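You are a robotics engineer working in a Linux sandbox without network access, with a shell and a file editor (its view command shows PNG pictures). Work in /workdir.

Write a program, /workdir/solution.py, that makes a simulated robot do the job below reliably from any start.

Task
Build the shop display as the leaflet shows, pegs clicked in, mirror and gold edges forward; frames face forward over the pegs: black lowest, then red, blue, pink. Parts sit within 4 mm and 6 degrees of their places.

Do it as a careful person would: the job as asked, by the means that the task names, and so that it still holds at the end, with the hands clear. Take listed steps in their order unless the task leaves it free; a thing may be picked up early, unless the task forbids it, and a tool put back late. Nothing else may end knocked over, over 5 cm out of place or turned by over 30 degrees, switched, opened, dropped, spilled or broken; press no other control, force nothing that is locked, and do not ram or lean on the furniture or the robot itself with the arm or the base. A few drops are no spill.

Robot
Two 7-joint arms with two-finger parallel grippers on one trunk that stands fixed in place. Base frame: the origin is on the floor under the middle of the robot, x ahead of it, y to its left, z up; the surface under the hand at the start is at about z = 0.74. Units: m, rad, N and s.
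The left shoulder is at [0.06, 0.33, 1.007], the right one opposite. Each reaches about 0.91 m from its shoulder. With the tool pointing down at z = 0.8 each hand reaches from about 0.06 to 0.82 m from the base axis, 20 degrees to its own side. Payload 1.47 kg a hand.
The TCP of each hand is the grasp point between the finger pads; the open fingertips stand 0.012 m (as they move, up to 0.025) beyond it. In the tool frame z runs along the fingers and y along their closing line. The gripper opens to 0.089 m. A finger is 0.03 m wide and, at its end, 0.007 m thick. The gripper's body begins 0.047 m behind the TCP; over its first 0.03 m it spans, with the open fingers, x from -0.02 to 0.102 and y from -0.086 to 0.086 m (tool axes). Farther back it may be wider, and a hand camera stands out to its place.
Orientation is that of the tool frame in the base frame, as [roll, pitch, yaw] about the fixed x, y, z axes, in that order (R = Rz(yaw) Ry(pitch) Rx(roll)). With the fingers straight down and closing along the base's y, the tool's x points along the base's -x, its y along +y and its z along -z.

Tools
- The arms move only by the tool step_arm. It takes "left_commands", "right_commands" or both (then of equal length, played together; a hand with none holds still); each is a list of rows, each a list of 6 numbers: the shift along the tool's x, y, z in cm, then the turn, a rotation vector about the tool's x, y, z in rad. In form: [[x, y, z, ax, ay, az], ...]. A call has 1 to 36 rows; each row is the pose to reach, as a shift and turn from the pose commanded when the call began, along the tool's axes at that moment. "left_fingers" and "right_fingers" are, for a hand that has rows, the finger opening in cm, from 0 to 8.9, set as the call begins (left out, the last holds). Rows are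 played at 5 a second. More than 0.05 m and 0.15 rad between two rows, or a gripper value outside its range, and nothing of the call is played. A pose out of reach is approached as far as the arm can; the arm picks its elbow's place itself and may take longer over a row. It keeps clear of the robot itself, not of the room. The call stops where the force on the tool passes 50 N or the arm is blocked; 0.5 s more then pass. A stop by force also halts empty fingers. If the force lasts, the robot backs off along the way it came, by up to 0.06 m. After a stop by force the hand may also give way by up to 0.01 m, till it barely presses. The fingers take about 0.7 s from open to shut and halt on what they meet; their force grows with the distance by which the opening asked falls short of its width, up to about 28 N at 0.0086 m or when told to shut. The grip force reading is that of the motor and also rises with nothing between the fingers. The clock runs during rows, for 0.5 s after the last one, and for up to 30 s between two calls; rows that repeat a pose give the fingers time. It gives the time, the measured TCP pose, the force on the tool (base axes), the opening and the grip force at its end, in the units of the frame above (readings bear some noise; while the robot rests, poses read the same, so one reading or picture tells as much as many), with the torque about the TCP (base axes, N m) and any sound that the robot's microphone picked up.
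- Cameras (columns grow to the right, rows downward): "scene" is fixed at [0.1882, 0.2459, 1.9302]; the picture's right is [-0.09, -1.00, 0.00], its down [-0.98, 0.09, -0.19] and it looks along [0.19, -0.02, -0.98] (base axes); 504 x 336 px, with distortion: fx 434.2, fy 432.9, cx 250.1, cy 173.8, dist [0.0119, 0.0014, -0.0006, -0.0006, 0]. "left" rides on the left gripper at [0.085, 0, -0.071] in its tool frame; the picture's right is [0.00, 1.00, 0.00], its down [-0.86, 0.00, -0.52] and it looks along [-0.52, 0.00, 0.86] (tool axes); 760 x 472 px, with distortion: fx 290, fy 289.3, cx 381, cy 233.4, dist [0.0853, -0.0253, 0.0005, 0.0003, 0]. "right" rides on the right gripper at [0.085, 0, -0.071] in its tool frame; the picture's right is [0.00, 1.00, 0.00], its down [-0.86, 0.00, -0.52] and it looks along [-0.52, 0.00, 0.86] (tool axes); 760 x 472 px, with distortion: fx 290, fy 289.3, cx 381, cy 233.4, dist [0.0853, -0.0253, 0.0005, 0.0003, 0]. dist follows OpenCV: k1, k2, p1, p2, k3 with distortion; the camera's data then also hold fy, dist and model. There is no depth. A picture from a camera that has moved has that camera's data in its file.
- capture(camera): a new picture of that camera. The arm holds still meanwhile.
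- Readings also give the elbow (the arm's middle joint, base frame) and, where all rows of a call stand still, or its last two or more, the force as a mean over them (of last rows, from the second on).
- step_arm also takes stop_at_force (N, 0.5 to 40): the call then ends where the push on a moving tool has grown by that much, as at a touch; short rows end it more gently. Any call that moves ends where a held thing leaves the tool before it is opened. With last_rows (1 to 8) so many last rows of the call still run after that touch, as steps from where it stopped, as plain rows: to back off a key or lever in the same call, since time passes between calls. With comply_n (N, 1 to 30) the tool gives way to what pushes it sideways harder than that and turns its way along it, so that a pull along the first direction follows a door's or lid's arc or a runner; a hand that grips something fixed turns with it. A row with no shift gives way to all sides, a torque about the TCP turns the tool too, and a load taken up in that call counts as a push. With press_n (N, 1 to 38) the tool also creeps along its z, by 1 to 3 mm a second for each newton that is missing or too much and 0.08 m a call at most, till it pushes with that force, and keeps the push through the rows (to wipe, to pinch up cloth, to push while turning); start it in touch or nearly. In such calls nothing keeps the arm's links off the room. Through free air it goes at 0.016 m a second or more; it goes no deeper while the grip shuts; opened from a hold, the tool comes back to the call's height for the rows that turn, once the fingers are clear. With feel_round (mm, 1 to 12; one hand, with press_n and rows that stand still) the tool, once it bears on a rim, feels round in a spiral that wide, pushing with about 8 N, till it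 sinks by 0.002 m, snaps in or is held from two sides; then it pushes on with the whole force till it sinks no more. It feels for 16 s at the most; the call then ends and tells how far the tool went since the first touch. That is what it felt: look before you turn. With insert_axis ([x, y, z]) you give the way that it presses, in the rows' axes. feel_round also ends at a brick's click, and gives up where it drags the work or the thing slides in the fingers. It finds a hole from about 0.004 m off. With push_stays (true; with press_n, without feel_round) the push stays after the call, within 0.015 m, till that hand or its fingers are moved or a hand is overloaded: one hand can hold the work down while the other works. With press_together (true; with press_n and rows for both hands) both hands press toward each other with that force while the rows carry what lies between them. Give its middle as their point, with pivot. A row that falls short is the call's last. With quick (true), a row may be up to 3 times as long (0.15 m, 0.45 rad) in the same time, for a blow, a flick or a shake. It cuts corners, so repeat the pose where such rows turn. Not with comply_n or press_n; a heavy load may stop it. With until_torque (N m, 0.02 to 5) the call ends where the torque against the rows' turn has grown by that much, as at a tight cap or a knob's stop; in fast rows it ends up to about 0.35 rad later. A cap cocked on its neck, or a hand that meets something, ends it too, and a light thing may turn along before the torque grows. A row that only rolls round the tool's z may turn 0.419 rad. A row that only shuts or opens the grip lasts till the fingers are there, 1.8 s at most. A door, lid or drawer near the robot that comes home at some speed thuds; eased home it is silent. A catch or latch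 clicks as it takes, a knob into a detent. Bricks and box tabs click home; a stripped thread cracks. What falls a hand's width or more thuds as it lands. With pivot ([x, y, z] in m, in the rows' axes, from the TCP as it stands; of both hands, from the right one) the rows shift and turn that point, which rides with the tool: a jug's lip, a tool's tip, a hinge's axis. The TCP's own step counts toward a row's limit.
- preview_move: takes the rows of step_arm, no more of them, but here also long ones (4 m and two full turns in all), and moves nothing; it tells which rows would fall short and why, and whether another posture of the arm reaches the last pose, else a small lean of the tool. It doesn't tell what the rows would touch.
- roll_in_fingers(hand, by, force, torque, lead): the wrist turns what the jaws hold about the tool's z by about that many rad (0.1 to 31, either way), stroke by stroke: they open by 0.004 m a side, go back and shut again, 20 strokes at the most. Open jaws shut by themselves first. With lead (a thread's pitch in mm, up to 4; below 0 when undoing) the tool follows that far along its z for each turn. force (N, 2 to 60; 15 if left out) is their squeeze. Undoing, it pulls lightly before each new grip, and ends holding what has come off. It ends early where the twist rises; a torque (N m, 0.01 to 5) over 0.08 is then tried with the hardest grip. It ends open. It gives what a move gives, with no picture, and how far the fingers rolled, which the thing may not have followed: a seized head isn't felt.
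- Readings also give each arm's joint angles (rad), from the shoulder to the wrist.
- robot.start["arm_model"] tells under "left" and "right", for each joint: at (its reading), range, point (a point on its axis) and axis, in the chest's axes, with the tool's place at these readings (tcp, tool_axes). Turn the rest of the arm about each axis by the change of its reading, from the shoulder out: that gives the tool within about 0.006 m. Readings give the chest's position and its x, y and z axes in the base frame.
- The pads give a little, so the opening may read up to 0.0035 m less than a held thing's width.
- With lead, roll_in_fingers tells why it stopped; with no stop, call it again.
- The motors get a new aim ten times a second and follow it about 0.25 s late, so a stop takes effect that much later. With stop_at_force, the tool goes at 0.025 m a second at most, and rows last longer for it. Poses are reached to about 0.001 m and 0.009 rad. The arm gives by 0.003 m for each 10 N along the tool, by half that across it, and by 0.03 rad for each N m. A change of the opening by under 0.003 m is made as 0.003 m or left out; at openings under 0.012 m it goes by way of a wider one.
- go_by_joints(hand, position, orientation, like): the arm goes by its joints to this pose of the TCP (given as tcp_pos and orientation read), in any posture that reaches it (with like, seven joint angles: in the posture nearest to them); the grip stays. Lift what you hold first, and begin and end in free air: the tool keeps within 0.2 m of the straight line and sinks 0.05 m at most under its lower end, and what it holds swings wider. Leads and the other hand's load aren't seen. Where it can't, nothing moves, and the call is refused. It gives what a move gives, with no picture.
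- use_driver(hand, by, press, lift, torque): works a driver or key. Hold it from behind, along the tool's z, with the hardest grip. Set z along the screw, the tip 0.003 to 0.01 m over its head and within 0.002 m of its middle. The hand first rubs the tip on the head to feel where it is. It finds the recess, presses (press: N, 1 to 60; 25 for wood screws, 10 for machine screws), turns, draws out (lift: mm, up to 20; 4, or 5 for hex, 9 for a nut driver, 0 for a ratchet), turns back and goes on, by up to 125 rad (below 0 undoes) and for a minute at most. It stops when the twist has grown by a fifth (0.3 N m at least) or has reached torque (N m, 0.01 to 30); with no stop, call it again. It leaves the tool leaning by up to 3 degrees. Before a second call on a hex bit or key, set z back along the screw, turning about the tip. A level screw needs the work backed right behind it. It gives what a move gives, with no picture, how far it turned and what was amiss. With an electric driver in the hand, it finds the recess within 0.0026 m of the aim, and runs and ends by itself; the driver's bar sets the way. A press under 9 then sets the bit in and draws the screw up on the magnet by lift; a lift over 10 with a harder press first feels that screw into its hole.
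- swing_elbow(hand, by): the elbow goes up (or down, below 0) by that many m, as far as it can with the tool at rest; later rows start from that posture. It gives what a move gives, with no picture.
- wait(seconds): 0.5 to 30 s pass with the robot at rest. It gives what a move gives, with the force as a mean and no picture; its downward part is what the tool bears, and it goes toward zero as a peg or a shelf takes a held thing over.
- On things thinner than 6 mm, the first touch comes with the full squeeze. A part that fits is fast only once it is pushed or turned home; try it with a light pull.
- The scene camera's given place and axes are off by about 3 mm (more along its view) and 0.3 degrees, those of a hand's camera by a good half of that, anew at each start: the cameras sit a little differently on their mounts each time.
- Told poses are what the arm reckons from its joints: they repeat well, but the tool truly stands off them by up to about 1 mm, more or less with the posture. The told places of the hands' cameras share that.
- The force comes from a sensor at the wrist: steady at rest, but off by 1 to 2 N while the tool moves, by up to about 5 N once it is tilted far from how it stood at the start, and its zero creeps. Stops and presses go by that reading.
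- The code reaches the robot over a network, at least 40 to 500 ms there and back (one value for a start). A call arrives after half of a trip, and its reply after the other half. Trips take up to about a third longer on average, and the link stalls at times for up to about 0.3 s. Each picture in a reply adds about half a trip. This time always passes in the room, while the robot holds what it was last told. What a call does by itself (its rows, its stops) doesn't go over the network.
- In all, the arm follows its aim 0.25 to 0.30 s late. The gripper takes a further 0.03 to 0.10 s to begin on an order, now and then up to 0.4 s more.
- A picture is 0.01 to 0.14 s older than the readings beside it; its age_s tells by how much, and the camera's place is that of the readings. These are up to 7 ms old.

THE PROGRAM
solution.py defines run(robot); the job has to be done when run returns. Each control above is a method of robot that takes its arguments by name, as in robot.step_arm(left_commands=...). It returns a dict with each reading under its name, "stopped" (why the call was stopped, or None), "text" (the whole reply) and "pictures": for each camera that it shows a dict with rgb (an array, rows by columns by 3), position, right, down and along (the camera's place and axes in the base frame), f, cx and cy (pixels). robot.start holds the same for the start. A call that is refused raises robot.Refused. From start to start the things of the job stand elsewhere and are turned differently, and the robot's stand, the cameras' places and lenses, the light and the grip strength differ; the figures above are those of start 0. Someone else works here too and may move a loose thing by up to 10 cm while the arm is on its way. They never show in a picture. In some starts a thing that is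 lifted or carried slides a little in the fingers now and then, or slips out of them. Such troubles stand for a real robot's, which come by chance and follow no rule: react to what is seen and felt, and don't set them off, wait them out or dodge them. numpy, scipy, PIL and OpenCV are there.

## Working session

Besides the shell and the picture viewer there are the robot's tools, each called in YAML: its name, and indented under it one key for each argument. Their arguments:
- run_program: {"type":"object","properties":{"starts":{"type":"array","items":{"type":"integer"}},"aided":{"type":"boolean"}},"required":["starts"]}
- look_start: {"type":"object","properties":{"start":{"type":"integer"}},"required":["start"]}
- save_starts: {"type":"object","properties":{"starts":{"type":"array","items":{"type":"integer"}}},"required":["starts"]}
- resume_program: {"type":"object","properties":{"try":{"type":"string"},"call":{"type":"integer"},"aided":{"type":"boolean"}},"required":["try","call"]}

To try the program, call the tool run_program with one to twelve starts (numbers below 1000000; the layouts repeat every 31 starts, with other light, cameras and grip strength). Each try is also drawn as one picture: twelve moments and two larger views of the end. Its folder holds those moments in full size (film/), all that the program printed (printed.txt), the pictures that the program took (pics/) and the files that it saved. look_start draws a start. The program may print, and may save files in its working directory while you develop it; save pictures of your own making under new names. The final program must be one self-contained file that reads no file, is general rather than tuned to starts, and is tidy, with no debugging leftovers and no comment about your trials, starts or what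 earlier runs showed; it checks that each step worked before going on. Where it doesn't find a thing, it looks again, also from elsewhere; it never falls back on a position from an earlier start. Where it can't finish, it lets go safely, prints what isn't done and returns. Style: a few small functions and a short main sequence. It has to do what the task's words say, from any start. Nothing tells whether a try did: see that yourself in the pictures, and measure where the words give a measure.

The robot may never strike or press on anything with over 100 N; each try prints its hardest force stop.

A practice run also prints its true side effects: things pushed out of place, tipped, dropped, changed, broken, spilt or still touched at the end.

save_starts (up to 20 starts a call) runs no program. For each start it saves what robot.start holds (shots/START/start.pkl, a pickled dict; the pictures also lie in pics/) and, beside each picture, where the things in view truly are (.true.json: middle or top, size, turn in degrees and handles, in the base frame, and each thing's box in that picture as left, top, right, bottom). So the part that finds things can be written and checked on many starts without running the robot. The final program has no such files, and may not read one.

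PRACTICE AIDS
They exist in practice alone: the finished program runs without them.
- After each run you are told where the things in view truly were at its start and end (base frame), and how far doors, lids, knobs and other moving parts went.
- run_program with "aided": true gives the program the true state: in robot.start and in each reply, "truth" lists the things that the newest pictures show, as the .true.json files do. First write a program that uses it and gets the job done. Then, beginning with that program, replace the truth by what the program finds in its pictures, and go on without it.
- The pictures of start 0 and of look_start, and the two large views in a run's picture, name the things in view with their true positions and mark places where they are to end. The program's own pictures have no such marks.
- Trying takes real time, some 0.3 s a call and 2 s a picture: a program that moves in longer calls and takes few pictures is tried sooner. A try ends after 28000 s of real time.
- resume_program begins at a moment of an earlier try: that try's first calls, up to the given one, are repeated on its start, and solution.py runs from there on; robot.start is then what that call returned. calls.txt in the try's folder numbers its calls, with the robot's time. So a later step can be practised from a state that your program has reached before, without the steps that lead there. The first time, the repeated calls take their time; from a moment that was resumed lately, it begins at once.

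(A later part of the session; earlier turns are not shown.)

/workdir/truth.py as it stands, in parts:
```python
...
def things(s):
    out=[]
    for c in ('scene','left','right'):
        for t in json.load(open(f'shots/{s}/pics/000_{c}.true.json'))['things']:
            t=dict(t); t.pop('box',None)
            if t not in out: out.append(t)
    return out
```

run_program:
  starts: [0,1,4,6,9,17,22,26]
  aided: true

```text
start 0: the program ran to its end; ended at 1001 s after 486 calls; force stops 1, the hardest at 50 N; side effects: none; picture: runs/016_start0/film.png
truly, at the start (base frame, m): display plinth middle [0.513, 0.2, 0.75], turned -90.0 degrees; stepped side panel middle [0.538, 0.402, 0.819], turned -8.0 degrees; stepped side panel middle [0.531, 0.354, 0.819], turned -8.0 degrees; display shelf middle [0.366, 0.632, 0.754], turned -109.0 degrees; display frame middle [0.491, -0.175, 0.763], turned 96.0 degrees; display shelf middle [0.439, 0.607, 0.754], turned -109.0 degrees; display frame middle [0.353, -0.188, 0.763], turned -91.0 degrees; display shelf middle [0.513, 0.581, 0.754], turned -109.0 degrees; display frame middle [0.54, -0.213, 0.763], turned -92.0 degrees; display shelf middle [0.587, 0.555, 0.754], turned -109.0 degrees; display frame middle [0.428, -0.124, 0.763], turned -114.0 degrees; mirror panel middle [0.545, 0.046, 0.8], turned 0.0 degrees; header sign middle [0.313, 0.024, 0.76], turned -99.0 degrees; name plate middle [0.545, -0.026, 0.763], turned 0.0 degrees; nose peg middle [0.312, -0.162, 0.746], turned 81.0 degrees; nose peg middle [0.344, 0.31, 0.746], turned -173.0 degrees
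truly, at the end (base frame, m): display plinth middle [0.512, 0.201, 0.75], turned -90.0 degrees; stepped side panel middle [0.521, 0.279, 0.823], turned 0.0 degrees; stepped side panel middle [0.52, 0.123, 0.823], turned 0.0 degrees; display shelf middle [0.434, 0.201, 0.784], turned -90.0 degrees; display frame middle [0.491, -0.175, 0.763], turned 96.0 degrees; display shelf middle [0.484, 0.201, 0.812], turned -90.0 degrees; display frame middle [0.353, -0.188, 0.763], turned -91.0 degrees; display shelf middle [0.534, 0.201, 0.84], turned -90.0 degrees; display frame middle [0.54, -0.213, 0.763], turned -92.0 degrees; display shelf middle [0.584, 0.201, 0.868], turned -90.0 degrees; display frame middle [0.428, -0.124, 0.763], turned -114.0 degrees; mirror panel middle [0.545, 0.046, 0.8], turned 0.0 degrees; header sign middle [0.313, 0.024, 0.76], turned -99.0 degrees; name plate middle [0.545, -0.026, 0.763], turned 0.0 degrees; nose peg middle [0.476, 0.198, 0.821], turned 84.0 degrees; nose peg middle [0.481, 0.223, 0.822], turned -87.0 degrees
the peg is not where it was
the peg does not sit right
no place to look from
the right hand found no way
the right hand found no way
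the right hand found no way
the right hand found no way
the right hand found no way
the right hand found no way
the right hand found no way
the right hand found no way
the right hand found no way
GAVE UP no peg could be put in its place
the right hand found no way
the right hand found no way
the right hand found no way
the right hand found no way
the right hand found no way
the right hand found no way
the peg does not sit right
the peg is nowhere to be seen
the peg does not sit right
time limit
clock 1001 calls 486 cpu 104

start 1: the program ran to its end; ended at 1005 s after 427 calls; force stops 1, the hardest at 50 N; side effects: wj peg0 on the floor; wj peg2 on the floor; picture: runs/016_start1/film.png
truly, at the start (base frame, m): display plinth middle [0.479, 0.133, 0.75], turned -95.0 degrees; stepped side panel middle [0.608, 0.356, 0.819], turned 6.0 degrees; stepped side panel middle [0.613, 0.308, 0.819], turned 6.0 degrees; display shelf middle [0.463, 0.567, 0.754], turned -103.0 degrees; display frame middle [0.521, -0.322, 0.763], turned -173.0 degrees; display shelf middle [0.539, 0.55, 0.754], turned -103.0 degrees; display frame middle [0.38, -0.242, 0.763], turned -85.0 degrees; display shelf middle [0.616, 0.533, 0.754], turned -103.0 degrees; display frame middle [0.65, -0.215, 0.763], turned -79.0 degrees; display shelf middle [0.692, 0.516, 0.754], turned -103.0 degrees; display frame middle [0.432, -0.194, 0.763], turned -91.0 degrees; mirror panel middle [0.595, -0.004, 0.8], turned 0.0 degrees; header sign middle [0.716, 0.16, 0.76], turned -146.0 degrees; name plate middle [0.595, -0.076, 0.763], turned 0.0 degrees; nose peg middle [0.556, -0.161, 0.746], turned 142.0 degrees; nose peg middle [0.499, -0.117, 0.746], turned 2.0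 degrees
truly, at the end (base frame, m): display plinth middle [0.479, 0.133, 0.75], turned -95.0 degrees; stepped side panel middle [0.481, 0.055, 0.823], turned -5.0 degrees; stepped side panel middle [0.495, 0.21, 0.823], turned -5.0 degrees; display shelf middle [0.402, 0.14, 0.784], turned -95.0 degrees; display frame middle [0.521, -0.322, 0.763], turned -173.0 degrees; display shelf middle [0.452, 0.136, 0.812], turned -95.0 degrees; display frame middle [0.38, -0.242, 0.763], turned -85.0 degrees; display shelf middle [0.502, 0.131, 0.84], turned -95.0 degrees; display frame middle [0.65, -0.215, 0.763], turned -79.0 degrees; display shelf middle [0.551, 0.126, 0.868], turned -95.0 degrees; display frame middle [0.432, -0.194, 0.763], turned -91.0 degrees; mirror panel middle [0.595, -0.004, 0.8], turned 0.0 degrees; header sign middle [0.716, 0.16, 0.76], turned -146.0 degrees; nose peg middle [0.416, 0.117, 0.794], turned -44.0 degrees; nose peg middle [0.084, 0.147, 0.052], turned 69.0 degrees; sign holder middle [0.546, -0.04, 0.748], turned -90.0 degrees
truly, parts that move: left temple turns from 8 (shut) to 90 (open) degrees: 8 at the start, 8 to 8 on the way, 8 at the end
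the peg does not sit right
no place to look from
the peg does not sit right
no place to look from
the peg does not sit right
no place to look from
the peg does not sit right
no place to look from
time limit
clock 1005 calls 427 cpu 64

start 4: the program ran to its end; ended at 313 s after 134 calls; force stops 0; side effects: wj shelf0 is still touched; picture: runs/016_start4/film.png
truly, at the start (base frame, m): display plinth middle [0.469, 0.239, 0.75], turned 91.0 degrees; stepped side panel middle [0.503, 0.449, 0.819], turned 8.0 degrees; stepped side panel middle [0.51, 0.401, 0.819], turned 8.0 degrees; display shelf middle [0.422, 0.619, 0.754], turned -97.0 degrees; display frame middle [0.525, -0.086, 0.763], turned -120.0 degrees; display shelf middle [0.499, 0.609, 0.754], turned -97.0 degrees; display frame middle [0.361, -0.105, 0.763], turned -93.0 degrees; display shelf middle [0.577, 0.6, 0.754], turned -97.0 degrees; display frame middle [0.669, -0.1, 0.763], turned -92.0 degrees; display shelf middle [0.654, 0.591, 0.754], turned -97.0 degrees; display frame middle [0.446, -0.125, 0.763], turned -89.0 degrees; mirror panel middle [0.564, 0.103, 0.8], turned 0.0 degrees; header sign middle [0.565, 0.067, 0.766], turned 0.0 degrees; name plate middle [0.565, 0.031, 0.763], turned 0.0 degrees; nose peg middle [0.319, -0.111, 0.746], turned -16.0 degrees; nose peg middle [0.31, 0.117, 0.746], turned 98.0 degrees
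truly, at the end (base frame, m): display plinth middle [0.469, 0.239, 0.75], turned 91.0 degrees; stepped side panel middle [0.458, 0.317, 0.823], turned -179.0 degrees; stepped side panel middle [0.467, 0.161, 0.829], turned -179.0 degrees; display shelf middle [0.55, 0.24, 0.813], turned 91.0 degrees; display frame middle [0.525, -0.086, 0.763], turned -120.0 degrees; display shelf middle [0.499, 0.609, 0.754], turned -97.0 degrees; display frame middle [0.361, -0.105, 0.763], turned -93.0 degrees; display shelf middle [0.577, 0.6, 0.754], turned -97.0 degrees; display frame middle [0.669, -0.1, 0.763], turned -92.0 degrees; display shelf middle [0.654, 0.591, 0.754], turned -97.0 degrees; display frame middle [0.446, -0.125, 0.763], turned -89.0 degrees; mirror panel middle [0.564, 0.103, 0.8], turned 0.0 degrees; header sign middle [0.565, 0.067, 0.766], turned 0.0 degrees; name plate middle [0.565, 0.031, 0.763], turned 0.0 degrees; nose peg middle [0.319, -0.111, 0.746], turned -16.0 degrees; nose peg middle [0.31, 0.117, 0.746], turned 98.0 degrees
the shelf does not go into its place
the shelf is not where it was
y = self.robot.step_arm(**options)
  File "solution.py", line 1800, in g
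    r = f(**k); _T['call'] += 1; _T['clock'] = r.get('clock', _T['clock'])
           ~~~~~~~~~~~~^^
Refused: row 1 steps farther than a row can; nothing moved

clock 312 calls 133 cpu 29

start 6: the program ran to its end; ended at 1003 s after 450 calls; force stops 5, the hardest at 70 N; side effects: none; picture: runs/016_start6/film.png
truly, at the start (base frame, m): display plinth middle [0.413, 0.2, 0.75], turned -90.0 degrees; stepped side panel middle [0.441, 0.393, 0.819], turned -9.0 degrees; stepped side panel middle [0.433, 0.346, 0.819], turned -9.0 degrees; display shelf middle [0.325, 0.578, 0.754], turned -99.0 degrees; display frame middle [0.427, -0.15, 0.763], turned 81.0 degrees; display shelf middle [0.402, 0.565, 0.754], turned -99.0 degrees; display frame middle [0.215, -0.109, 0.763], turned -96.0 degrees; display shelf middle [0.479, 0.553, 0.754], turned -99.0 degrees; display frame middle [0.517, -0.16, 0.763], turned -81.0 degrees; display shelf middle [0.556, 0.54, 0.754], turned -99.0 degrees; display frame middle [0.278, -0.149, 0.763], turned -109.0 degrees; mirror panel middle [0.469, 0.053, 0.8], turned -4.0 degrees; header sign middle [0.466, 0.017, 0.766], turned -4.0 degrees; name plate middle [0.464, -0.019, 0.763], turned -4.0 degrees; nose peg middle [0.342, -0.249, 0.746], turned 117.0 degrees; nose peg middle [0.24, 0.274, 0.746], turned 63.0 degrees
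truly, at the end (base frame, m): display plinth middle [0.403, 0.198, 0.75], turned -91.0 degrees; stepped side panel middle [0.356, 0.279, 0.835], turned 3.0 degrees; stepped side panel middle [0.362, 0.123, 0.835], turned 3.0 degrees; display shelf middle [0.273, 0.197, 0.797], turned -88.0 degrees; display frame middle [0.427, -0.15, 0.763], turned 81.0 degrees; display shelf middle [0.323, 0.199, 0.825], turned -88.0 degrees; display frame middle [0.215, -0.109, 0.763], turned -96.0 degrees; display shelf middle [0.372, 0.202, 0.853], turned -88.0 degrees; display frame middle [0.517, -0.16, 0.763], turned -81.0 degrees; display shelf middle [0.422, 0.204, 0.881], turned -88.0 degrees; display frame middle [0.278, -0.149, 0.763], turned -109.0 degrees; mirror panel middle [0.459, 0.206, 0.932], turned -88.0 degrees; header sign middle [0.466, 0.017, 0.766], turned -4.0 degrees; name plate middle [0.464, -0.019, 0.763], turned -4.0 degrees; nose peg middle [0.262, 0.197, 0.805], turned 4.0 degrees; nose peg middle [0.24, 0.274, 0.746], turned 63.0 degrees
the hands can not get at the peg
the hands can not get at the peg
the peg is not where it was
the peg is not where it was
the peg could not be handed over
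the peg does not sit right
there is no room round the peg
the hands can not get at the peg
the hands can not get at the peg
the hands can not get at the peg
the hands can not get at the peg
the hands can not get at the peg
the hands can not get at the peg
the hands can not get at the peg
the hands can not get at the peg
the hands can not get at the peg
the hands can not get at the peg
the hands can not get at the peg
the hands can not get at the peg
GAVE UP no peg could be put in its place
the hands can not get at the peg
the hands can not get at the peg
the hands can not get at the peg
the hands can not get at the peg
the hands can not get at the peg
the hands can not get at the peg
the hands can not get at the peg
the hands can not get at the peg
the hands can not get at the peg
the hands can not get at the peg
the hands can not get at the peg
the hands can not get at the peg
GAVE UP no peg could be put in its place
the mirror does not sit right
the mirror is nowhere to be seen
time limit
clock 1003 calls 450 cpu 78

start 9: the program ran to its end; ended at 443 s after 176 calls; force stops 0; side effects: none; picture: runs/016_start9/film.png
truly, at the start (base frame, m): display plinth middle [0.502, 0.213, 0.75], turned -90.0 degrees; stepped side panel middle [0.587, 0.424, 0.819], turned 0.0 degrees; stepped side panel middle [0.587, 0.376, 0.819], turned 0.0 degrees; display shelf middle [0.366, 0.57, 0.754], turned -85.0 degrees; display frame middle [0.54, -0.188, 0.763], turned -73.0 degrees; display shelf middle [0.444, 0.577, 0.754], turned -85.0 degrees; display frame middle [0.362, -0.163, 0.763], turned -126.0 degrees; display shelf middle [0.522, 0.583, 0.754], turned -85.0 degrees; display frame middle [0.65, -0.191, 0.763], turned -117.0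 degrees; display shelf middle [0.599, 0.59, 0.754], turned -85.0 degrees; display frame middle [0.438, -0.17, 0.763], turned -85.0 degrees; mirror panel middle [0.527, 0.036, 0.8], turned -2.0 degrees; header sign middle [0.75, -0.084, 0.76], turned 55.0 degrees; name plate middle [0.524, -0.036, 0.763], turned -2.0 degrees; nose peg middle [0.308, 0.095, 0.746], turned -95.0 degrees; nose peg middle [0.338, 0.15, 0.746], turned -23.0 degrees
truly, at the end (base frame, m): display plinth middle [0.495, 0.212, 0.75], turned -91.0 degrees; stepped side panel middle [0.503, 0.134, 0.823], turned -1.0 degrees; stepped side panel middle [0.505, 0.29, 0.823], turned -1.0 degrees; display shelf middle [0.418, 0.213, 0.784], turned -91.0 degrees; display frame middle [0.54, -0.188, 0.763], turned -73.0 degrees; display shelf middle [0.468, 0.212, 0.812], turned -91.0 degrees; display frame middle [0.362, -0.163, 0.763], turned -126.0 degrees; display shelf middle [0.518, 0.212, 0.84], turned -91.0 degrees; display frame middle [0.65, -0.191, 0.763], turned -117.0 degrees; display shelf middle [0.568, 0.211, 0.868], turned -91.0 degrees; display frame middle [0.438, -0.17, 0.763], turned -85.0 degrees; mirror panel middle [0.527, 0.036, 0.8], turned -2.0 degrees; header sign middle [0.75, -0.084, 0.76], turned 55.0 degrees; name plate middle [0.524, -0.036, 0.763], turned -2.0 degrees; nose peg middle [0.323, 0.196, 0.747], turned -106.0 degrees; nose peg middle [0.338, 0.15, 0.746], turned -23.0 degrees
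the peg does not sit right
y = self.robot.step_arm(**options)
  File "solution.py", line 1800, in g
    r = f(**k); _T['call'] += 1; _T['clock'] = r.get('clock', _T['clock'])
           ~~~~~~~~~~~~^^
Refused: row 1 steps farther than a row can; nothing moved

clock 443 calls 175 cpu 32

start 17: the program ran to its end; ended at 1002 s after 443 calls; force stops 0; side effects: none; picture: runs/016_start17/film.png
truly, at the start (base frame, m): display plinth middle [0.463, 0.15, 0.75], turned -90.0 degrees; stepped side panel middle [0.508, 0.347, 0.819], turned -1.0 degrees; stepped side panel middle [0.507, 0.299, 0.819], turned -1.0 degrees; display shelf middle [0.408, 0.556, 0.754], turned -108.0 degrees; display frame middle [0.689, -0.204, 0.763], turned 81.0 degrees; display shelf middle [0.482, 0.532, 0.754], turned -108.0 degrees; display frame middle [0.437, -0.248, 0.763], turned -89.0 degrees; display shelf middle [0.557, 0.508, 0.754], turned -108.0 degrees; display frame middle [0.56, -0.235, 0.763], turned -116.0 degrees; display shelf middle [0.631, 0.484, 0.754], turned -108.0 degrees; display frame middle [0.389, -0.192, 0.763], turned -89.0 degrees; mirror panel middle [0.516, 0.012, 0.8], turned 1.0 degrees; header sign middle [0.722, 0.022, 0.76], turned -80.0 degrees; name plate middle [0.518, -0.06, 0.763], turned 1.0 degrees; nose peg middle [0.295, 0.097, 0.746], turned -176.0 degrees; nose peg middle [0.351, -0.139, 0.746], turned 61.0 degrees
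truly, at the end (base frame, m): display plinth middle [0.463, 0.149, 0.75], turned -90.0 degrees; stepped side panel middle [0.472, 0.227, 0.823], turned 0.0 degrees; stepped side panel middle [0.472, 0.071, 0.823], turned 0.0 degrees; display shelf middle [0.385, 0.149, 0.784], turned -90.0 degrees; display frame middle [0.689, -0.204, 0.763], turned 81.0 degrees; display shelf middle [0.436, 0.149, 0.812], turned -90.0 degrees; display frame middle [0.437, -0.248, 0.763], turned -89.0 degrees; display shelf middle [0.486, 0.149, 0.84], turned -90.0 degrees; display frame middle [0.56, -0.235, 0.763], turned -116.0 degrees; display shelf middle [0.535, 0.15, 0.868], turned -90.0 degrees; display frame middle [0.389, -0.192, 0.763], turned -89.0 degrees; mirror panel middle [0.516, 0.012, 0.8], turned 1.0 degrees; header sign middle [0.722, 0.022, 0.76], turned -80.0 degrees; name plate middle [0.518, -0.06, 0.763], turned 1.0 degrees; nose peg middle [0.45, 0.191, 0.822], turned 84.0 degrees; nose peg middle [0.445, 0.12, 0.822], turned -68.0 degrees
the peg is not where it was
the peg does not sit right
no place to look from
the peg could not be handed over
the peg could not be handed over
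the peg does not sit right
no place to look from
time limit
clock 1002 calls 443 cpu 62

start 22: the program ran to its end; ended at 1002 s after 465 calls; force stops 0; side effects: wj peg2 is still touched; picture: runs/016_start22/film.png
truly, at the start (base frame, m): display plinth middle [0.455, 0.128, 0.75], turned 89.0 degrees; stepped side panel middle [0.524, 0.362, 0.819], turned -6.0 degrees; stepped side panel middle [0.519, 0.314, 0.819], turned -6.0 degrees; display shelf middle [0.43, 0.562, 0.754], turned -101.0 degrees; display frame middle [0.687, -0.216, 0.763], turned -126.0 degrees; display shelf middle [0.507, 0.547, 0.754], turned -101.0 degrees; display frame middle [0.357, -0.184, 0.763], turned -117.0 degrees; display shelf middle [0.583, 0.532, 0.754], turned -101.0 degrees; display frame middle [0.613, -0.223, 0.763], turned -86.0 degrees; display shelf middle [0.66, 0.517, 0.754], turned -101.0 degrees; display frame middle [0.458, -0.217, 0.763], turned -114.0 degrees; mirror panel middle [0.545, -0.004, 0.8], turned 0.0 degrees; header sign middle [0.697, -0.054, 0.76], turned 91.0 degrees; name plate middle [0.545, -0.076, 0.763], turned 0.0 degrees; nose peg middle [0.505, 0.264, 0.746], turned 4.0 degrees; nose peg middle [0.528, -0.166, 0.746], turned 21.0 degrees
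truly, at the end (base frame, m): display plinth middle [0.454, 0.129, 0.75], turned 89.0 degrees; stepped side panel middle [0.444, 0.051, 0.823], turned 179.0 degrees; stepped side panel middle [0.447, 0.207, 0.823], turned 179.0 degrees; display shelf middle [0.532, 0.127, 0.784], turned 89.0 degrees; display frame middle [0.687, -0.216, 0.763], turned -126.0 degrees; display shelf middle [0.482, 0.128, 0.812], turned 89.0 degrees; display frame middle [0.357, -0.184, 0.763], turned -117.0 degrees; display shelf middle [0.432, 0.129, 0.84], turned 89.0 degrees; display frame middle [0.613, -0.223, 0.763], turned -86.0 degrees; display shelf middle [0.382, 0.131, 0.868], turned 89.0 degrees; display frame middle [0.459, -0.218, 0.763], turned -114.0 degrees; mirror panel middle [0.545, -0.004, 0.8], turned 0.0 degrees; header sign middle [0.697, -0.054, 0.76], turned 91.0 degrees; name plate middle [0.545, -0.076, 0.763], turned 0.0 degrees; nose peg middle [0.649, 0.183, 0.746], turned -28.0 degrees; nose peg middle [0.533, 0.122, 0.794], turned 96.0 degrees
the hands can not get at the peg
the side panel is not where it was
the hands can not get at the peg
the peg could not be handed over
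the peg is not where it was
the peg could not be handed over
there is no room round the peg
the peg is not where it was
the peg is not where it was
there is no room round the peg
the peg does not sit right
no place to look from
the peg could not be handed over
the peg could not be handed over
time limit
clock 1002 calls 465 cpu 75

start 26: the program ran to its end; ended at 1001 s after 398 calls; force stops 0; side effects: none; picture: runs/016_start26/film.png
truly, at the start (base frame, m): display plinth middle [0.563, 0.25, 0.75], turned -90.0 degrees; stepped side panel middle [0.654, 0.441, 0.819], turned 2.0 degrees; stepped side panel middle [0.656, 0.393, 0.819], turned 2.0 degrees; display shelf middle [0.497, 0.623, 0.754], turned -90.0 degrees; display frame middle [0.874, 0.136, 0.763], turned 93.0 degrees; display shelf middle [0.575, 0.623, 0.754], turned -90.0 degrees; display frame middle [0.386, -0.115, 0.763], turned -78.0 degrees; display shelf middle [0.653, 0.622, 0.754], turned -90.0 degrees; display frame middle [0.663, -0.128, 0.763], turned -68.0 degrees; display shelf middle [0.731, 0.622, 0.754], turned -90.0 degrees; display frame middle [0.463, -0.118, 0.763], turned -86.0 degrees; mirror panel middle [0.595, 0.102, 0.8], turned -3.0 degrees; header sign middle [0.405, 0.237, 0.76], turned -96.0 degrees; name plate middle [0.591, 0.03, 0.763], turned -3.0 degrees; nose peg middle [0.595, -0.039, 0.746], turned 12.0 degrees; nose peg middle [0.354, 0.152, 0.746], turned 6.0 degrees
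truly, at the end (base frame, m): display plinth middle [0.563, 0.25, 0.75], turned -90.0 degrees; stepped side panel middle [0.572, 0.172, 0.823], turned 0.0 degrees; stepped side panel middle [0.571, 0.328, 0.823], turned 0.0 degrees; display shelf middle [0.485, 0.25, 0.784], turned -90.0 degrees; display shelf middle [0.535, 0.25, 0.812], turned -90.0 degrees; display frame middle [0.386, -0.115, 0.763], turned -78.0 degrees; display shelf middle [0.585, 0.25, 0.84], turned -90.0 degrees; display frame middle [0.663, -0.128, 0.763], turned -68.0 degrees; display shelf middle [0.635, 0.25, 0.868], turned -90.0 degrees; display frame middle [0.463, -0.118, 0.763], turned -86.0 degrees; mirror panel middle [0.595, 0.102, 0.8], turned -3.0 degrees; header sign middle [0.405, 0.237, 0.76], turned -96.0 degrees; name plate middle [0.591, 0.03, 0.763], turned -3.0 degrees; nose peg middle [0.595, -0.039, 0.746], turned 12.0 degrees; nose peg middle [0.474, 0.25, 0.793], turned 37.0 degrees; nose peg middle [0.493, 0.258, 0.794], turned -86.0 degrees
the peg is not where it was
the peg does not sit right
the peg is nowhere to be seen
the peg does not sit right
time limit
clock 1001 calls 398 cpu 64
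```

```bash
cd /workdir; for s in 0 1 17; do grep -n "bring seat\|TROUBLE" runs/016_start$s/log.txt | awk '{$1="";print}' | cut -c1-70 | head -24 | tr '\n' ';'; echo; echo; done
```

```text
 37 #18 bring seat side panel (78 9 8); 72 #33 bring seat side panel (-78 9 8); 94 #49 bring seat shelf (0 -77 42); 134 #68 bring seat shelf (0 -27 70); 178 #87 bring seat shelf (0 23 98); 219 #105 bring seat shelf (0 73 126); 243 #121 bring seat peg (0 -88 42); 252 #123 TROUBLE the peg is not where it was; 252 #123 bring seat peg (0 -88 42); 285 #138 bring seat peg (0 -88 42); 340 #161 TROUBLE no place to look from; 381 #180 TROUBLE the peg does not sit right; 400 #188 TROUBLE the right hand found no way; 404 #192 TROUBLE the right hand found no way; 411 #196 TROUBLE the right hand found no way; 415 #200 TROUBLE the right hand found no way; 415 #200 TROUBLE no place to look from; 415 #200 bring seat peg (0 -88 42); 420 #204 TROUBLE the right hand found no way; 420 #204 bring seat peg (0 -88 42); 427 #209 TROUBLE the right hand found no way; 427 #209 bring seat peg (0 -88 42); 433 #213 TROUBLE the right hand found no way; 433 #213 bring seat peg (0 -88 42);

 39 #18 bring seat side panel (78 9 8); 80 #34 bring seat side panel (-78 9 8); 104 #50 bring seat shelf (0 -77 42); 134 #66 bring seat shelf (0 -27 70); 173 #83 bring seat shelf (0 23 98); 210 #101 bring seat shelf (0 73 126); 249 #118 bring seat peg (0 -88 42); 286 #133 TROUBLE the fingers missed the peg; 317 #149 TROUBLE no place to look from; 356 #168 TROUBLE the peg does not sit right; 364 #172 TROUBLE no place to look from; 364 #172 bring seat peg (0 -88 42); 395 #188 bring seat peg (0 -88 42); 455 #212 TROUBLE no place to look from; 478 #219 TROUBLE no place to look from; 483 #222 TROUBLE no place to look from; 505 #229 TROUBLE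 no place to look from; 509 #232 TROUBLE no place to look from; 549 #251 TROUBLE the peg does not sit right; 556 #255 TROUBLE no place to look from; 556 #255 bring seat peg (0 -88 42); 606 #277 TROUBLE no place to look from; 628 #284 TROUBLE no place to look from; 668 #297 TROUBLE no place to look from;

 40 #18 bring seat side panel (78 9 8); 75 #33 bring seat side panel (-78 9 8); 100 #49 bring seat shelf (0 -77 42); 138 #66 bring seat shelf (0 -27 70); 184 #84 bring seat shelf (0 23 98); 212 #101 bring seat shelf (0 73 126); 240 #118 bring seat peg (0 -88 42); 251 #121 TROUBLE the peg is not where it was; 251 #121 bring seat peg (0 -88 42); 357 #163 TROUBLE the peg does not sit right; 433 #199 TROUBLE no place to look from; 433 #199 bring seat peg (0 -88 42); 473 #213 TROUBLE the fingers missed the peg; 489 #222 TROUBLE the fingers missed the peg; 505 #231 TROUBLE the fingers missed the peg; 509 #234 TROUBLE the peg could not be handed over; 527 #242 bring seat peg (0 -88 42); 564 #257 TROUBLE the fingers missed the peg; 580 #266 TROUBLE the fingers missed the peg; 596 #275 TROUBLE the fingers missed the peg; 600 #278 TROUBLE the peg could not be handed over; 618 #286 bring seat peg (0 -88 42); 668 #308 TROUBLE no place to look from; 682 #314 TROUBLE no place to look from;
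```

```bash
cd /workdir && c=$(grep "bring seat peg" runs/016_start1/log.txt | head -1 | sed 's/.*#\([0-9]*\).*/\1/'); python dev/lg.py 016_1 $c $((c+62)) | cut -c1-250 | grep -v "track plinth\|fit share.*= (" | tail -n +3
```

```text
118    0.77 of 84 moved (-2.2 2.0 -0.8) (0.1 -0.5 -0.2)
118    misfit 0.35 (-0.3 -0.4 -0.1) (-1.5 0.4 -0.2) = 1 (551 126 865) yaw -95.4 tilt 1.6 | e-t (-0.4 -0.2 -0.1) yaw -95.0 tilt 0
118 bring seat peg (0 -88 42)
118  best_plan peg@(365 -94 746) = plan 10.5 left grasp at(0 0 -5) z(0.00 -1.00 0.00) x(0.00 0.00 1.00) w13 > right grasp at(0 0 15) z(0.00 00 -1.00) x(0.00 -1.00 0.00) w13 cpu 1.3
118  take_hold peg@(365 -94 746) left grasp at(0 0 -5) z(0.00 -1.00 0.00) x(0.00 0.00 1.00) w13
118   move left (365 -78 815) yaw -89.8 tilt 180 0.025 step l n=30 fingers=2.5 -> (366.9 -78.5 815.5) F(0.3 -0.4 -0.4) w25.2 
120   track peg@(365 -94 746) 0.66 of 187 moved (0.9 0.9 -0.1) (0.1 -0.3 10.7) = 1 (364 -82 746) yaw 10.9 tilt 90 | e-t (-132.8 24.2 0.2) yaw 2.0 tilt 90
121   step l n=20 saf=6 -> (365.3 -78.5 765.6) F(0.4 -0.4 0.0) w25.2
122   track peg@(366 -93 746) 0.53 of 151 moved (0 0.1 -0.2) (0.5 0.1 -0.1) = 1 (364 -82 746) yaw 10.8 tilt 90 | e-t (-132.9 24.3 0.2) yaw 2.0 tilt 90
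123   step l n=1 saf=6 -> (365.3 -78.5 766.1) F(0.4 -0.4 0.0) w25.2
123   close_on left peg@(366 -93 746) step l n=2 fingers=0 -> (365.2 -78.5 766.0) F(0.4 -0.3 -0.1) w12.8 step l n=6  -> (364.9 -78.0 806.2) F(0.1 -0.4 -0.2) w12.8
125  hand_over plan 10.5 left grasp at(0 0 -5) z(0.00 -1.00 0.00) x(0.00 0.00 1.00) w13 > right grasp at(0 0 15) z(0.00 00 -1.00) x(0.00 -1.00 0.00) w13
125   move left (560 -215 860) yaw -59.0 tilt 129.4 step l n=12  -> (563.2 -215.4 860.8) F(0.1 -0.4 -0.1) w12.8  step l n=5  -> (559.6 -215.0 860.1) F(0.2 -0.3 -0.4) w12.8
127   take_over left right grasp at(0 0 15) z(0.00 00 -1.00) x(0.00 -1.00 0.00) w13
127    track_held left
128     fit share 0.66 of 87 moved (0.1 -0.2 0) (0 0 0)
128     fit share 0.77 of 79 moved (0 -1.2 -1.7) (-6.8 -2.3 1.3) =  (564 -234 848) yaw 18.4 tilt 34.4 | e-t (11.0 -78.3 110.4) yaw 142.0 tilt 90
128    move right (586 -268 907) yaw -78.4 tilt 145.6 0.025 step r n=17 fingers=2.5 -> (587.1 -267.3 907.4) F(-1.0 0.1 0.2) w24.8  step l n=2 fingers=0 -> (560 -215.3 859.9) F(0.2 -0.3 -0.4) w12.8
131    0.46 of 130 moved (0.2 2.2 1.9) (1.1 -0.5 -0.4)
132    step r n=8 saf=5 -> (575.8 -249.8 880.2) F(-1.1 -0.9 1.1) w25.2
132    close_on right peg@(568 -237 858) step r n=2 fingers=0 -> (575.6 -250.2 880.3) F(-1.6 -1.2 1.4) w24.8
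133     TROUBLE the fingers missed the peg
134    step r n=2 fingers=2.5 -> (575.4 -249.8 879.8) F(-1.4 -0.4 -0.9) w26.0
135    step r n=3  -> (588.6 -268.9 912.7) F(-0.9 -0.2 0.0) w25.2
136    step l n=2 fingers=0 -> (560 -215.2 859.8) F(0.3 -0.3 -0.4) w12.8
136   take_over left right grasp at(0 0 15) z(0.00 00 -1.00) x(0.00 -1.00 0.00) w13
136    track_held left
137     fit share 0.74 of 79 moved (0 0.1 -0.1) (-0.2 0 0.1)
137     fit share 0.74 of 93 moved (0.1 0.1 0.2) (-4.5 -1.4 0.9) =  (564 -235 847) yaw 18.6 tilt 34.2 | e-t (11.4 -78.4 110.0) yaw 142.0 tilt 90
137    move right (587 -268 906) yaw -78.2 tilt 145.8 0.025 step r n=3  -> (586.7 -267.3 907.2) F(-0.9 -0.5 0.0) w25.2 step l n=2 fingers=0 -> (560 -215.2 859.9) F(0.1 -0.3 -0.1) w12.8
140    0.56 of 121 moved (-0.5 2.6 2.0) (3.9 -1.7 0.3)
141    step r n=11 saf=5 -> (575.0 -250.9 879.5) F(-0.3 -1.2 0.5) w25.2
141    close_on right peg@(567 -237 858) step r n=2 fingers=0 -> (575.5 -251.3 880.0) F(0.2 -2.2 2.1) w12.8
142   let_go left step l n=2 fingers=2.0 -> (561.1 -213.9 859.1) F(1.0 2.3 -3.2) w19.2 step l n=5  -> (553.3 -177.5 892.0) F(0.2 0 0.0) w19.6 step r n=2 fingers=0 -> (574.6 -250 879.5) F(-1.1 -0.4 -0.1) w12.8
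145  insert right seat peg (0 -88 42) 
145   move left (300 620 1120) yaw -52.7 tilt 180.0 step l n=27  -> (299.2 620.7 1118.3) F(0.2 -0.3 -0.2) w19.6 
146   move right (390 141 851) yaw 174.6 tilt 180.0 step r n=36  -> (395.1 138.8 892.8) F(-0.5 -0.2 -0.7) w12.8  step r n=3  -> (390.2 140.6 849.5) F(-0.8 -0.5 -0.2) w12.8
148   track_held right
149    fit share 0.29 of 110 moved (-0.2 0.2 -0.3) (-0.2 -0.5 0)
149    fit share 0.50 of 116 moved (3.9 -0.2 -4.7) (-0.2 -4.3 0)
149    look_at 0.164
149     TROUBLE no place to look from =  (396 140 807) yaw -95.2 tilt 4.6 | e-t (-104.2 257.2 71.2) yaw 2.0 tilt 90
149   misfit 8.20 (1.0 4.3 25.9) (4.5 0 0.0)
150   step r n=7 saf=5 -> (388.9 141.3 832.9) F(-1.0 -0.3 0.1) w12.8
150   track_held right 0
151    fit share 0.49 of 112 moved (-0.1 0.1 0) (0.3 0 -0.1)
151    fit share 0.48 of 115 moved (0.1 0 -0.3) (0.4 1.0 -0.1) =  (391 141 790) yaw -95.4 tilt 0 | e-t (-108.1 258.0 54.4) yaw 2.0 tilt 90
151   misfit 2.81 (0.8 0.1 9.0) (0 0 -0.2)
152   step r n=8 saf=4 -> (389.2 141.5 823.4) F(-1.0 -0.3 2.4) w12.8
152   track_held right 0
153    fit share 0.43 of 113 moved (0 0 0.0) (0.1 -0.1 0.0)
153    fit share 0.44 of 111 moved (-0.4 0 0.6) (0 -0.9 0.1) =  (391 141 780) yaw -95.4 tilt 0.1 | e-t (-107.8 258.3 44.9) yaw 2.0 tilt 90
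153   misfit 0.26 (0.3 0.3 -0.7) (0.1 0.1 -0.1)
153   let_go right step r n=2 fingers=2.0 -> (389.3 141.4 822.1) F(-0.7 -0.4 0.1) w19.6 step r n=5  -> (389.3 141.8 872.2) F(-1.1 -0.2 -0.3) w19.6
155  click_in right seat peg (0 -88 42) 0
156   step r n=2 fingers=0 -> (391.6 140.8 845.3) F(-1.0 -0.1 -0.1) w0.0
157   step r n=2 fingers=0 -> (391.5 140.7 845.5) F(-0.8 -0.2 -0.3) w0.0
158   step r n=24 saf=18 -> (397.5 145.7 831.5) F(-0.9 -0.4 -0.5) w0 STOP18 touch
159   step r n=19 saf=28 -> (391.2 142.4 824.9) F(-1.1 -1.0 2.6) w0 STOP17 touch
160   step r n=18 saf=40 -> (392.1 140.8 824.8) F(-1.3 -0.7 2.3) w0 STOP18 touch
161   step r n=18 saf=40 -> (390.5 141.4 825.0) F(-1.0 -0.7 2.3) w0 STOP18 touch
162   step r n=3  -> (389.4 139.8 863.5) F(-0.4 0 -0.8) w0.0
163   step r n=2 fingers=3.0 -> (389.6 140.2 863.7) F(-0.7 0 -0.4) w29.9 = 0
164  confirm seat peg (0 -88 42) peg@(391 141 791)
164   sits_right seat peg (0 -88 42) peg@(391 141 791)
164    0.57 of 103 moved (11.4 13.8 -5.8) (-14.3 -11.1 29.6)
164    misfit 5.81 (-14.0 10.5 -6.4) (15.2 -9.3 -0.2) = 0 (405 153 775) yaw -66.7 tilt 17.9 | e-t (-96.4 272.1 39.1) yaw 2.0 tilt 90
164   look_at 0.164
164    move right (391 168 874) yaw -169.0 tilt 157.5 step r n=9  -> (390.4 167.0 873.1) F(-1.3 -0.1 -0.2) w29.9 
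166   look_at 0.164
166    move right (413 141 875) yaw 90.4 tilt 157.7 step r n=21  -> (412.5 140.2 873.7) F(-0.8 -0.1 -0.2) w29.9 
168   sits_right seat peg (0 -88 42) peg@(403 155 785)
168    0.45 of 236 moved (-0.2 -1.5 2.4) (-7.2 -9.5 0.3)
168    misfit 5.46 (-13.2 10.4 -4.7) (25.4 -15.7 0.1) = 0 (407 150 778) yaw -68.7 tilt 29.8 | e-t (7.4 0.6 -6.5) yaw -56.0 tilt 90
168   TROUBLE the peg does not sit right
168 empty_hands
168 seek peg@(402 154 787)
168  look_at 0.312
168   move right (326 154 969) yaw 114.5 tilt 161.7 step r n=12  -> (325.0 153.5 967.8) F(-0.8 0.2 -0.5) w29.9 
170  look_at 0.312
170   move right (367 27 939) yaw 177.1 tilt 144.3 step r n=15  -> (366.1 25.6 937.9) F(-0.8 0 0.0) w29.9 
172  find share 0.30 of 102
172  look_at 0.164
172   TROUBLE no place to look from
172 empty_hands
172 bring seat peg (0 -88 42)
172  best_plan peg@(497 -117 746) = plan 16.4 right grasp at(0 0 11) z(00 -1.00 0.00) x(-1.00 0.00 0.00) w21 spot (559 -245 746) yaw 49.7 tilt 90 cpu 1.0
172  take_hold peg@(497 -117 746) right grasp at(0 0 11) z(00 -1.00 0.00) x(-1.00 0.00 0.00) w21
172   move right (498 -117 815) yaw -86.2 tilt 180 0.037 step r n=36  -> (488.4 -98.8 829.7) F(-0.4 -0.3 0.0) w29.9  step r n=7  -> (496.6 -118.7 814.3) F(-0.8 0.4 -0.4) w29.9  step r n=3  -> (497.8 -115.8 815.5) F(-0.7 0.2 -0.3) w29.9 step r n=2 fin
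177   track peg@(497 -117 746) 0.48 of 159 moved (0.2 1.2 -0.1) (-0.2 0 -3.3) = 1 (487 -115 746) yaw 90.5 tilt 90 | e-t (-1.3 1.6 0.2) yaw 2.0 tilt 90
178   step r n=13 saf=6 -> (498.2 -114.4 765.6) F(-0.8 0.2 -0.2) w36.7
179   track peg@(498 -115 746) 0.40 of 147 moved (0.4 -0.1 -0.1) (-0.3 0.1 2.9) = 1 (488 -116 746) yaw 93.4 tilt 90 | e-t (-0.9 1.5 0.2) yaw 2.0 tilt 90
179   close_on right peg@(498 -115 746) step r n=2 fingers=0 -> (497.9 -114.4 765.3) F(-0.9 0.2 -0.2) w20.7
```

```bash
cd /workdir
awk '{c=substr($2,2)+0} c>=178 && c<=192' runs/016_start0/log.txt | grep -v "picture" | cut -c1-260 | tail -22; echo; tail -32 runs/016_start9/log.txt | head -12 | cut -c1-250; grep -n "in \(lower\|insert\|creep\|shift\|move\|click_in\|let_go\|take_hold\|put_down\|set_fingers\)" runs/016_start9/log.txt runs/016_start4/log.txt
```

```text
   381 #180 seek peg@(424 202 793)
   381 #180  look_at 0.312
   381 #180   move right (342 221 965) yaw 31.2 tilt 149.8
   385 #181    step r n=12  -> (341.9 220.7 964.3) F(0.2 -0.3 -0.7) w29.9  q(1.14 0.39 0.13 1.64 -0.65 1.04 1.09)
   385 #182  look_at 0.312
   385 #182   move right (389 88 947) yaw -99.7 tilt 157.2
   391 #183    step r n=25  -> (389.7 88.7 946.1) F(0.3 -0.5 -0.3) w29.9  q(0.90 0.01 -0.02 2.23 0.25 0.54 2.44)
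   391 #184  find share 0.42 of 142 cpu 0.3
   391 #184  look_at 0.164
   391 #184   move right (192 231 839) yaw -38.3 tilt 121.9
   397 #185    step r n=27  -> (223.4 75.8 852.9) F(0.3 0.2 -0.9) w29.9  q(1.36 0.31 0.19 2.12 -0.86 1.28 2.55)
   398 #186    step r n=13  -> (223.5 75.6 853.0) F(0.3 0.1 -0.8) w29.9  q(1.36 0.31 0.19 2.12 -0.86 1.28 2.55)
   399 #187    step r n=9  -> (223.5 75.6 852.9) F(0.2 0.0 -0.8) w29.9  q(1.36 0.31 0.19 2.12 -0.86 1.28 2.55)
   400 #188    step r n=11  -> (223.5 75.6 852.9) F(0.3 0.1 -0.8) w29.9  q(1.36 0.31 0.19 2.12 -0.86 1.28 2.55)
   400 #188    TROUBLE the right hand found no way
   400 #188   move right (203 188 863) yaw 63.7 tilt 137.5
   401 #189    step r n=17  -> (223.5 76.4 853.1) F(0.2 -0.1 -1.0) w29.9  q(1.36 0.31 0.19 2.12 -0.87 1.28 2.55)
   402 #190    step r n=17  -> (223.5 76.4 853.2) F(0.2 0.1 -0.8) w29.9  q(1.36 0.31 0.19 2.12 -0.87 1.28 2.55)
   403 #191    step r n=17  -> (223.5 76.4 853.1) F(0.3 0.1 -0.8) w29.9  q(1.36 0.31 0.19 2.12 -0.87 1.28 2.55)
   404 #192    step r n=17  -> (223.5 76.4 853.1) F(0.1 0.1 -0.9) w29.9  q(1.36 0.31 0.19 2.12 -0.87 1.28 2.55)
   404 #192    TROUBLE the right hand found no way
   404 #192   move right (190 212 845) yaw 54.2 tilt 122.7

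  File "solution.py", line 1744, in g
    r = f(*a, **k)
  File "solution.py", line 1137, in seek
    if track(bench, thing, look_round(bench, place(found.pose, shape.corners), 0.15 + shape.size / 2)):
                           ~~~~~~~~~~^^^^^^^^^^^^^^^^^^^^^^^^^^^^^^^^^^^^^^^^^^^^^^^^^^^^^^^^^^^^^^^^
  File "solution.py", line 1110, in look_round
    views.append(look_at(bench, points, distance, views))
                 ~~~~~~~^^^^^^^^^^^^^^^^^^^^^^^^^^^^^^^^
  File "solution.py", line 1744, in g
    r = f(*a, **k)
  File "solution.py", line 1102, in look_at
    bench.travel(arm, tool)
runs/016_start9/log.txt:801:  File "solution.py", line 968, in move
runs/016_start4/log.txt:598:  File "solution.py", line 1499, in insert
runs/016_start4/log.txt:614:  File "solution.py", line 968, in move
```

```bash
cd /workdir && awk '{c=substr($2,2)+0} c>=128 && c<=134' runs/016_start4/log.txt | grep -v "picture" | cut -c1-260 | tail -12; echo; grep -B8 Traceback runs/016_start9/log.txt | cut -c1-250; sed -n '185,187p' runs/016_start0/calls.txt | cut -c1-400; ls runs/016_start0; grep -c . runs/016_start0/calls.txt
```

```text
   296 #128    step l n=5  -> (550.3 245.5 834.8) F(0.1 -0.1 2.2) w48.0 
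   296 #128   track_held left
   296 #129    fit share 0.30 of 65 moved (-0.5 -0.7 0.2) (-0.0 0.0 0.3) cpu 0.0
   296 #129    fit share 0.43 of 71 moved (-0.1 -2.7 -2.3) (-1.3 0.1 -0.1) cpu 0.0
   296 #129    look_at 0.243
   296 #129     move right (466 175 920) yaw -127.5 tilt 135.7
   304 #130      step r n=36  -> (582.8 -9.8 982.7) F(0.1 -0.3 0.1) w88.9  q(2.56 -0.47 -1.83 1.97 -1.14 0.71 -1.27)
   308 #131      step r n=13  -> (462.7 175.1 918.3) F(-0.3 0.1 0.2) w88.9  q(3.01 -0.75 -1.90 1.96 -1.74 0.74 -1.90)
   312 #132      step r n=14  -> (467.0 175.1 919.7) F(-0.2 -0.2 0.0) w88.9  q(3.01 -0.75 -1.91 1.95 -1.74 0.74 -1.90)
   312 #133    refit share 0.63 of 174 moved (0.4 -1.7 -4.4) (-6.9 -0.0 -0.3) cpu 0.1
   312 #133    move right (300 -620 1120) yaw 80.1 tilt 180.0
   312 #133 Traceback (most recent call last):

   432 #172  look_at 0.312
   432 #172   move right (316 90 912) yaw -31.7 tilt 131.3
   439 #173    step r n=23  -> (315.7 89.2 910.2) F(0.4 0.7 -0.3) w30.1  q(2.39 -0.42 -1.33 2.52 -1.94 0.57 3.04)
   439 #174   picture right
   439 #174  find share 0.69 of 228 cpu 0.3
   439 #174  look_at 0.164
   439 #174   move right (294 193 818) yaw -65.2 tilt 157.3
   443 #175    step r n=12  -> (299.3 165.3 887.8) F(0.2 0.7 -0.2) w30.1  q(3.06 -0.64 -1.75 2.17 -1.39 0.86 3.07)
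   443 #175 Traceback (most recent call last):
185 396.9 s step_arm
186 398.0 s step_arm
187 399.1 s step_arm
calls.txt
events.pkl
film
film.png
log.txt
pics
printed.txt
solution.py
486
```

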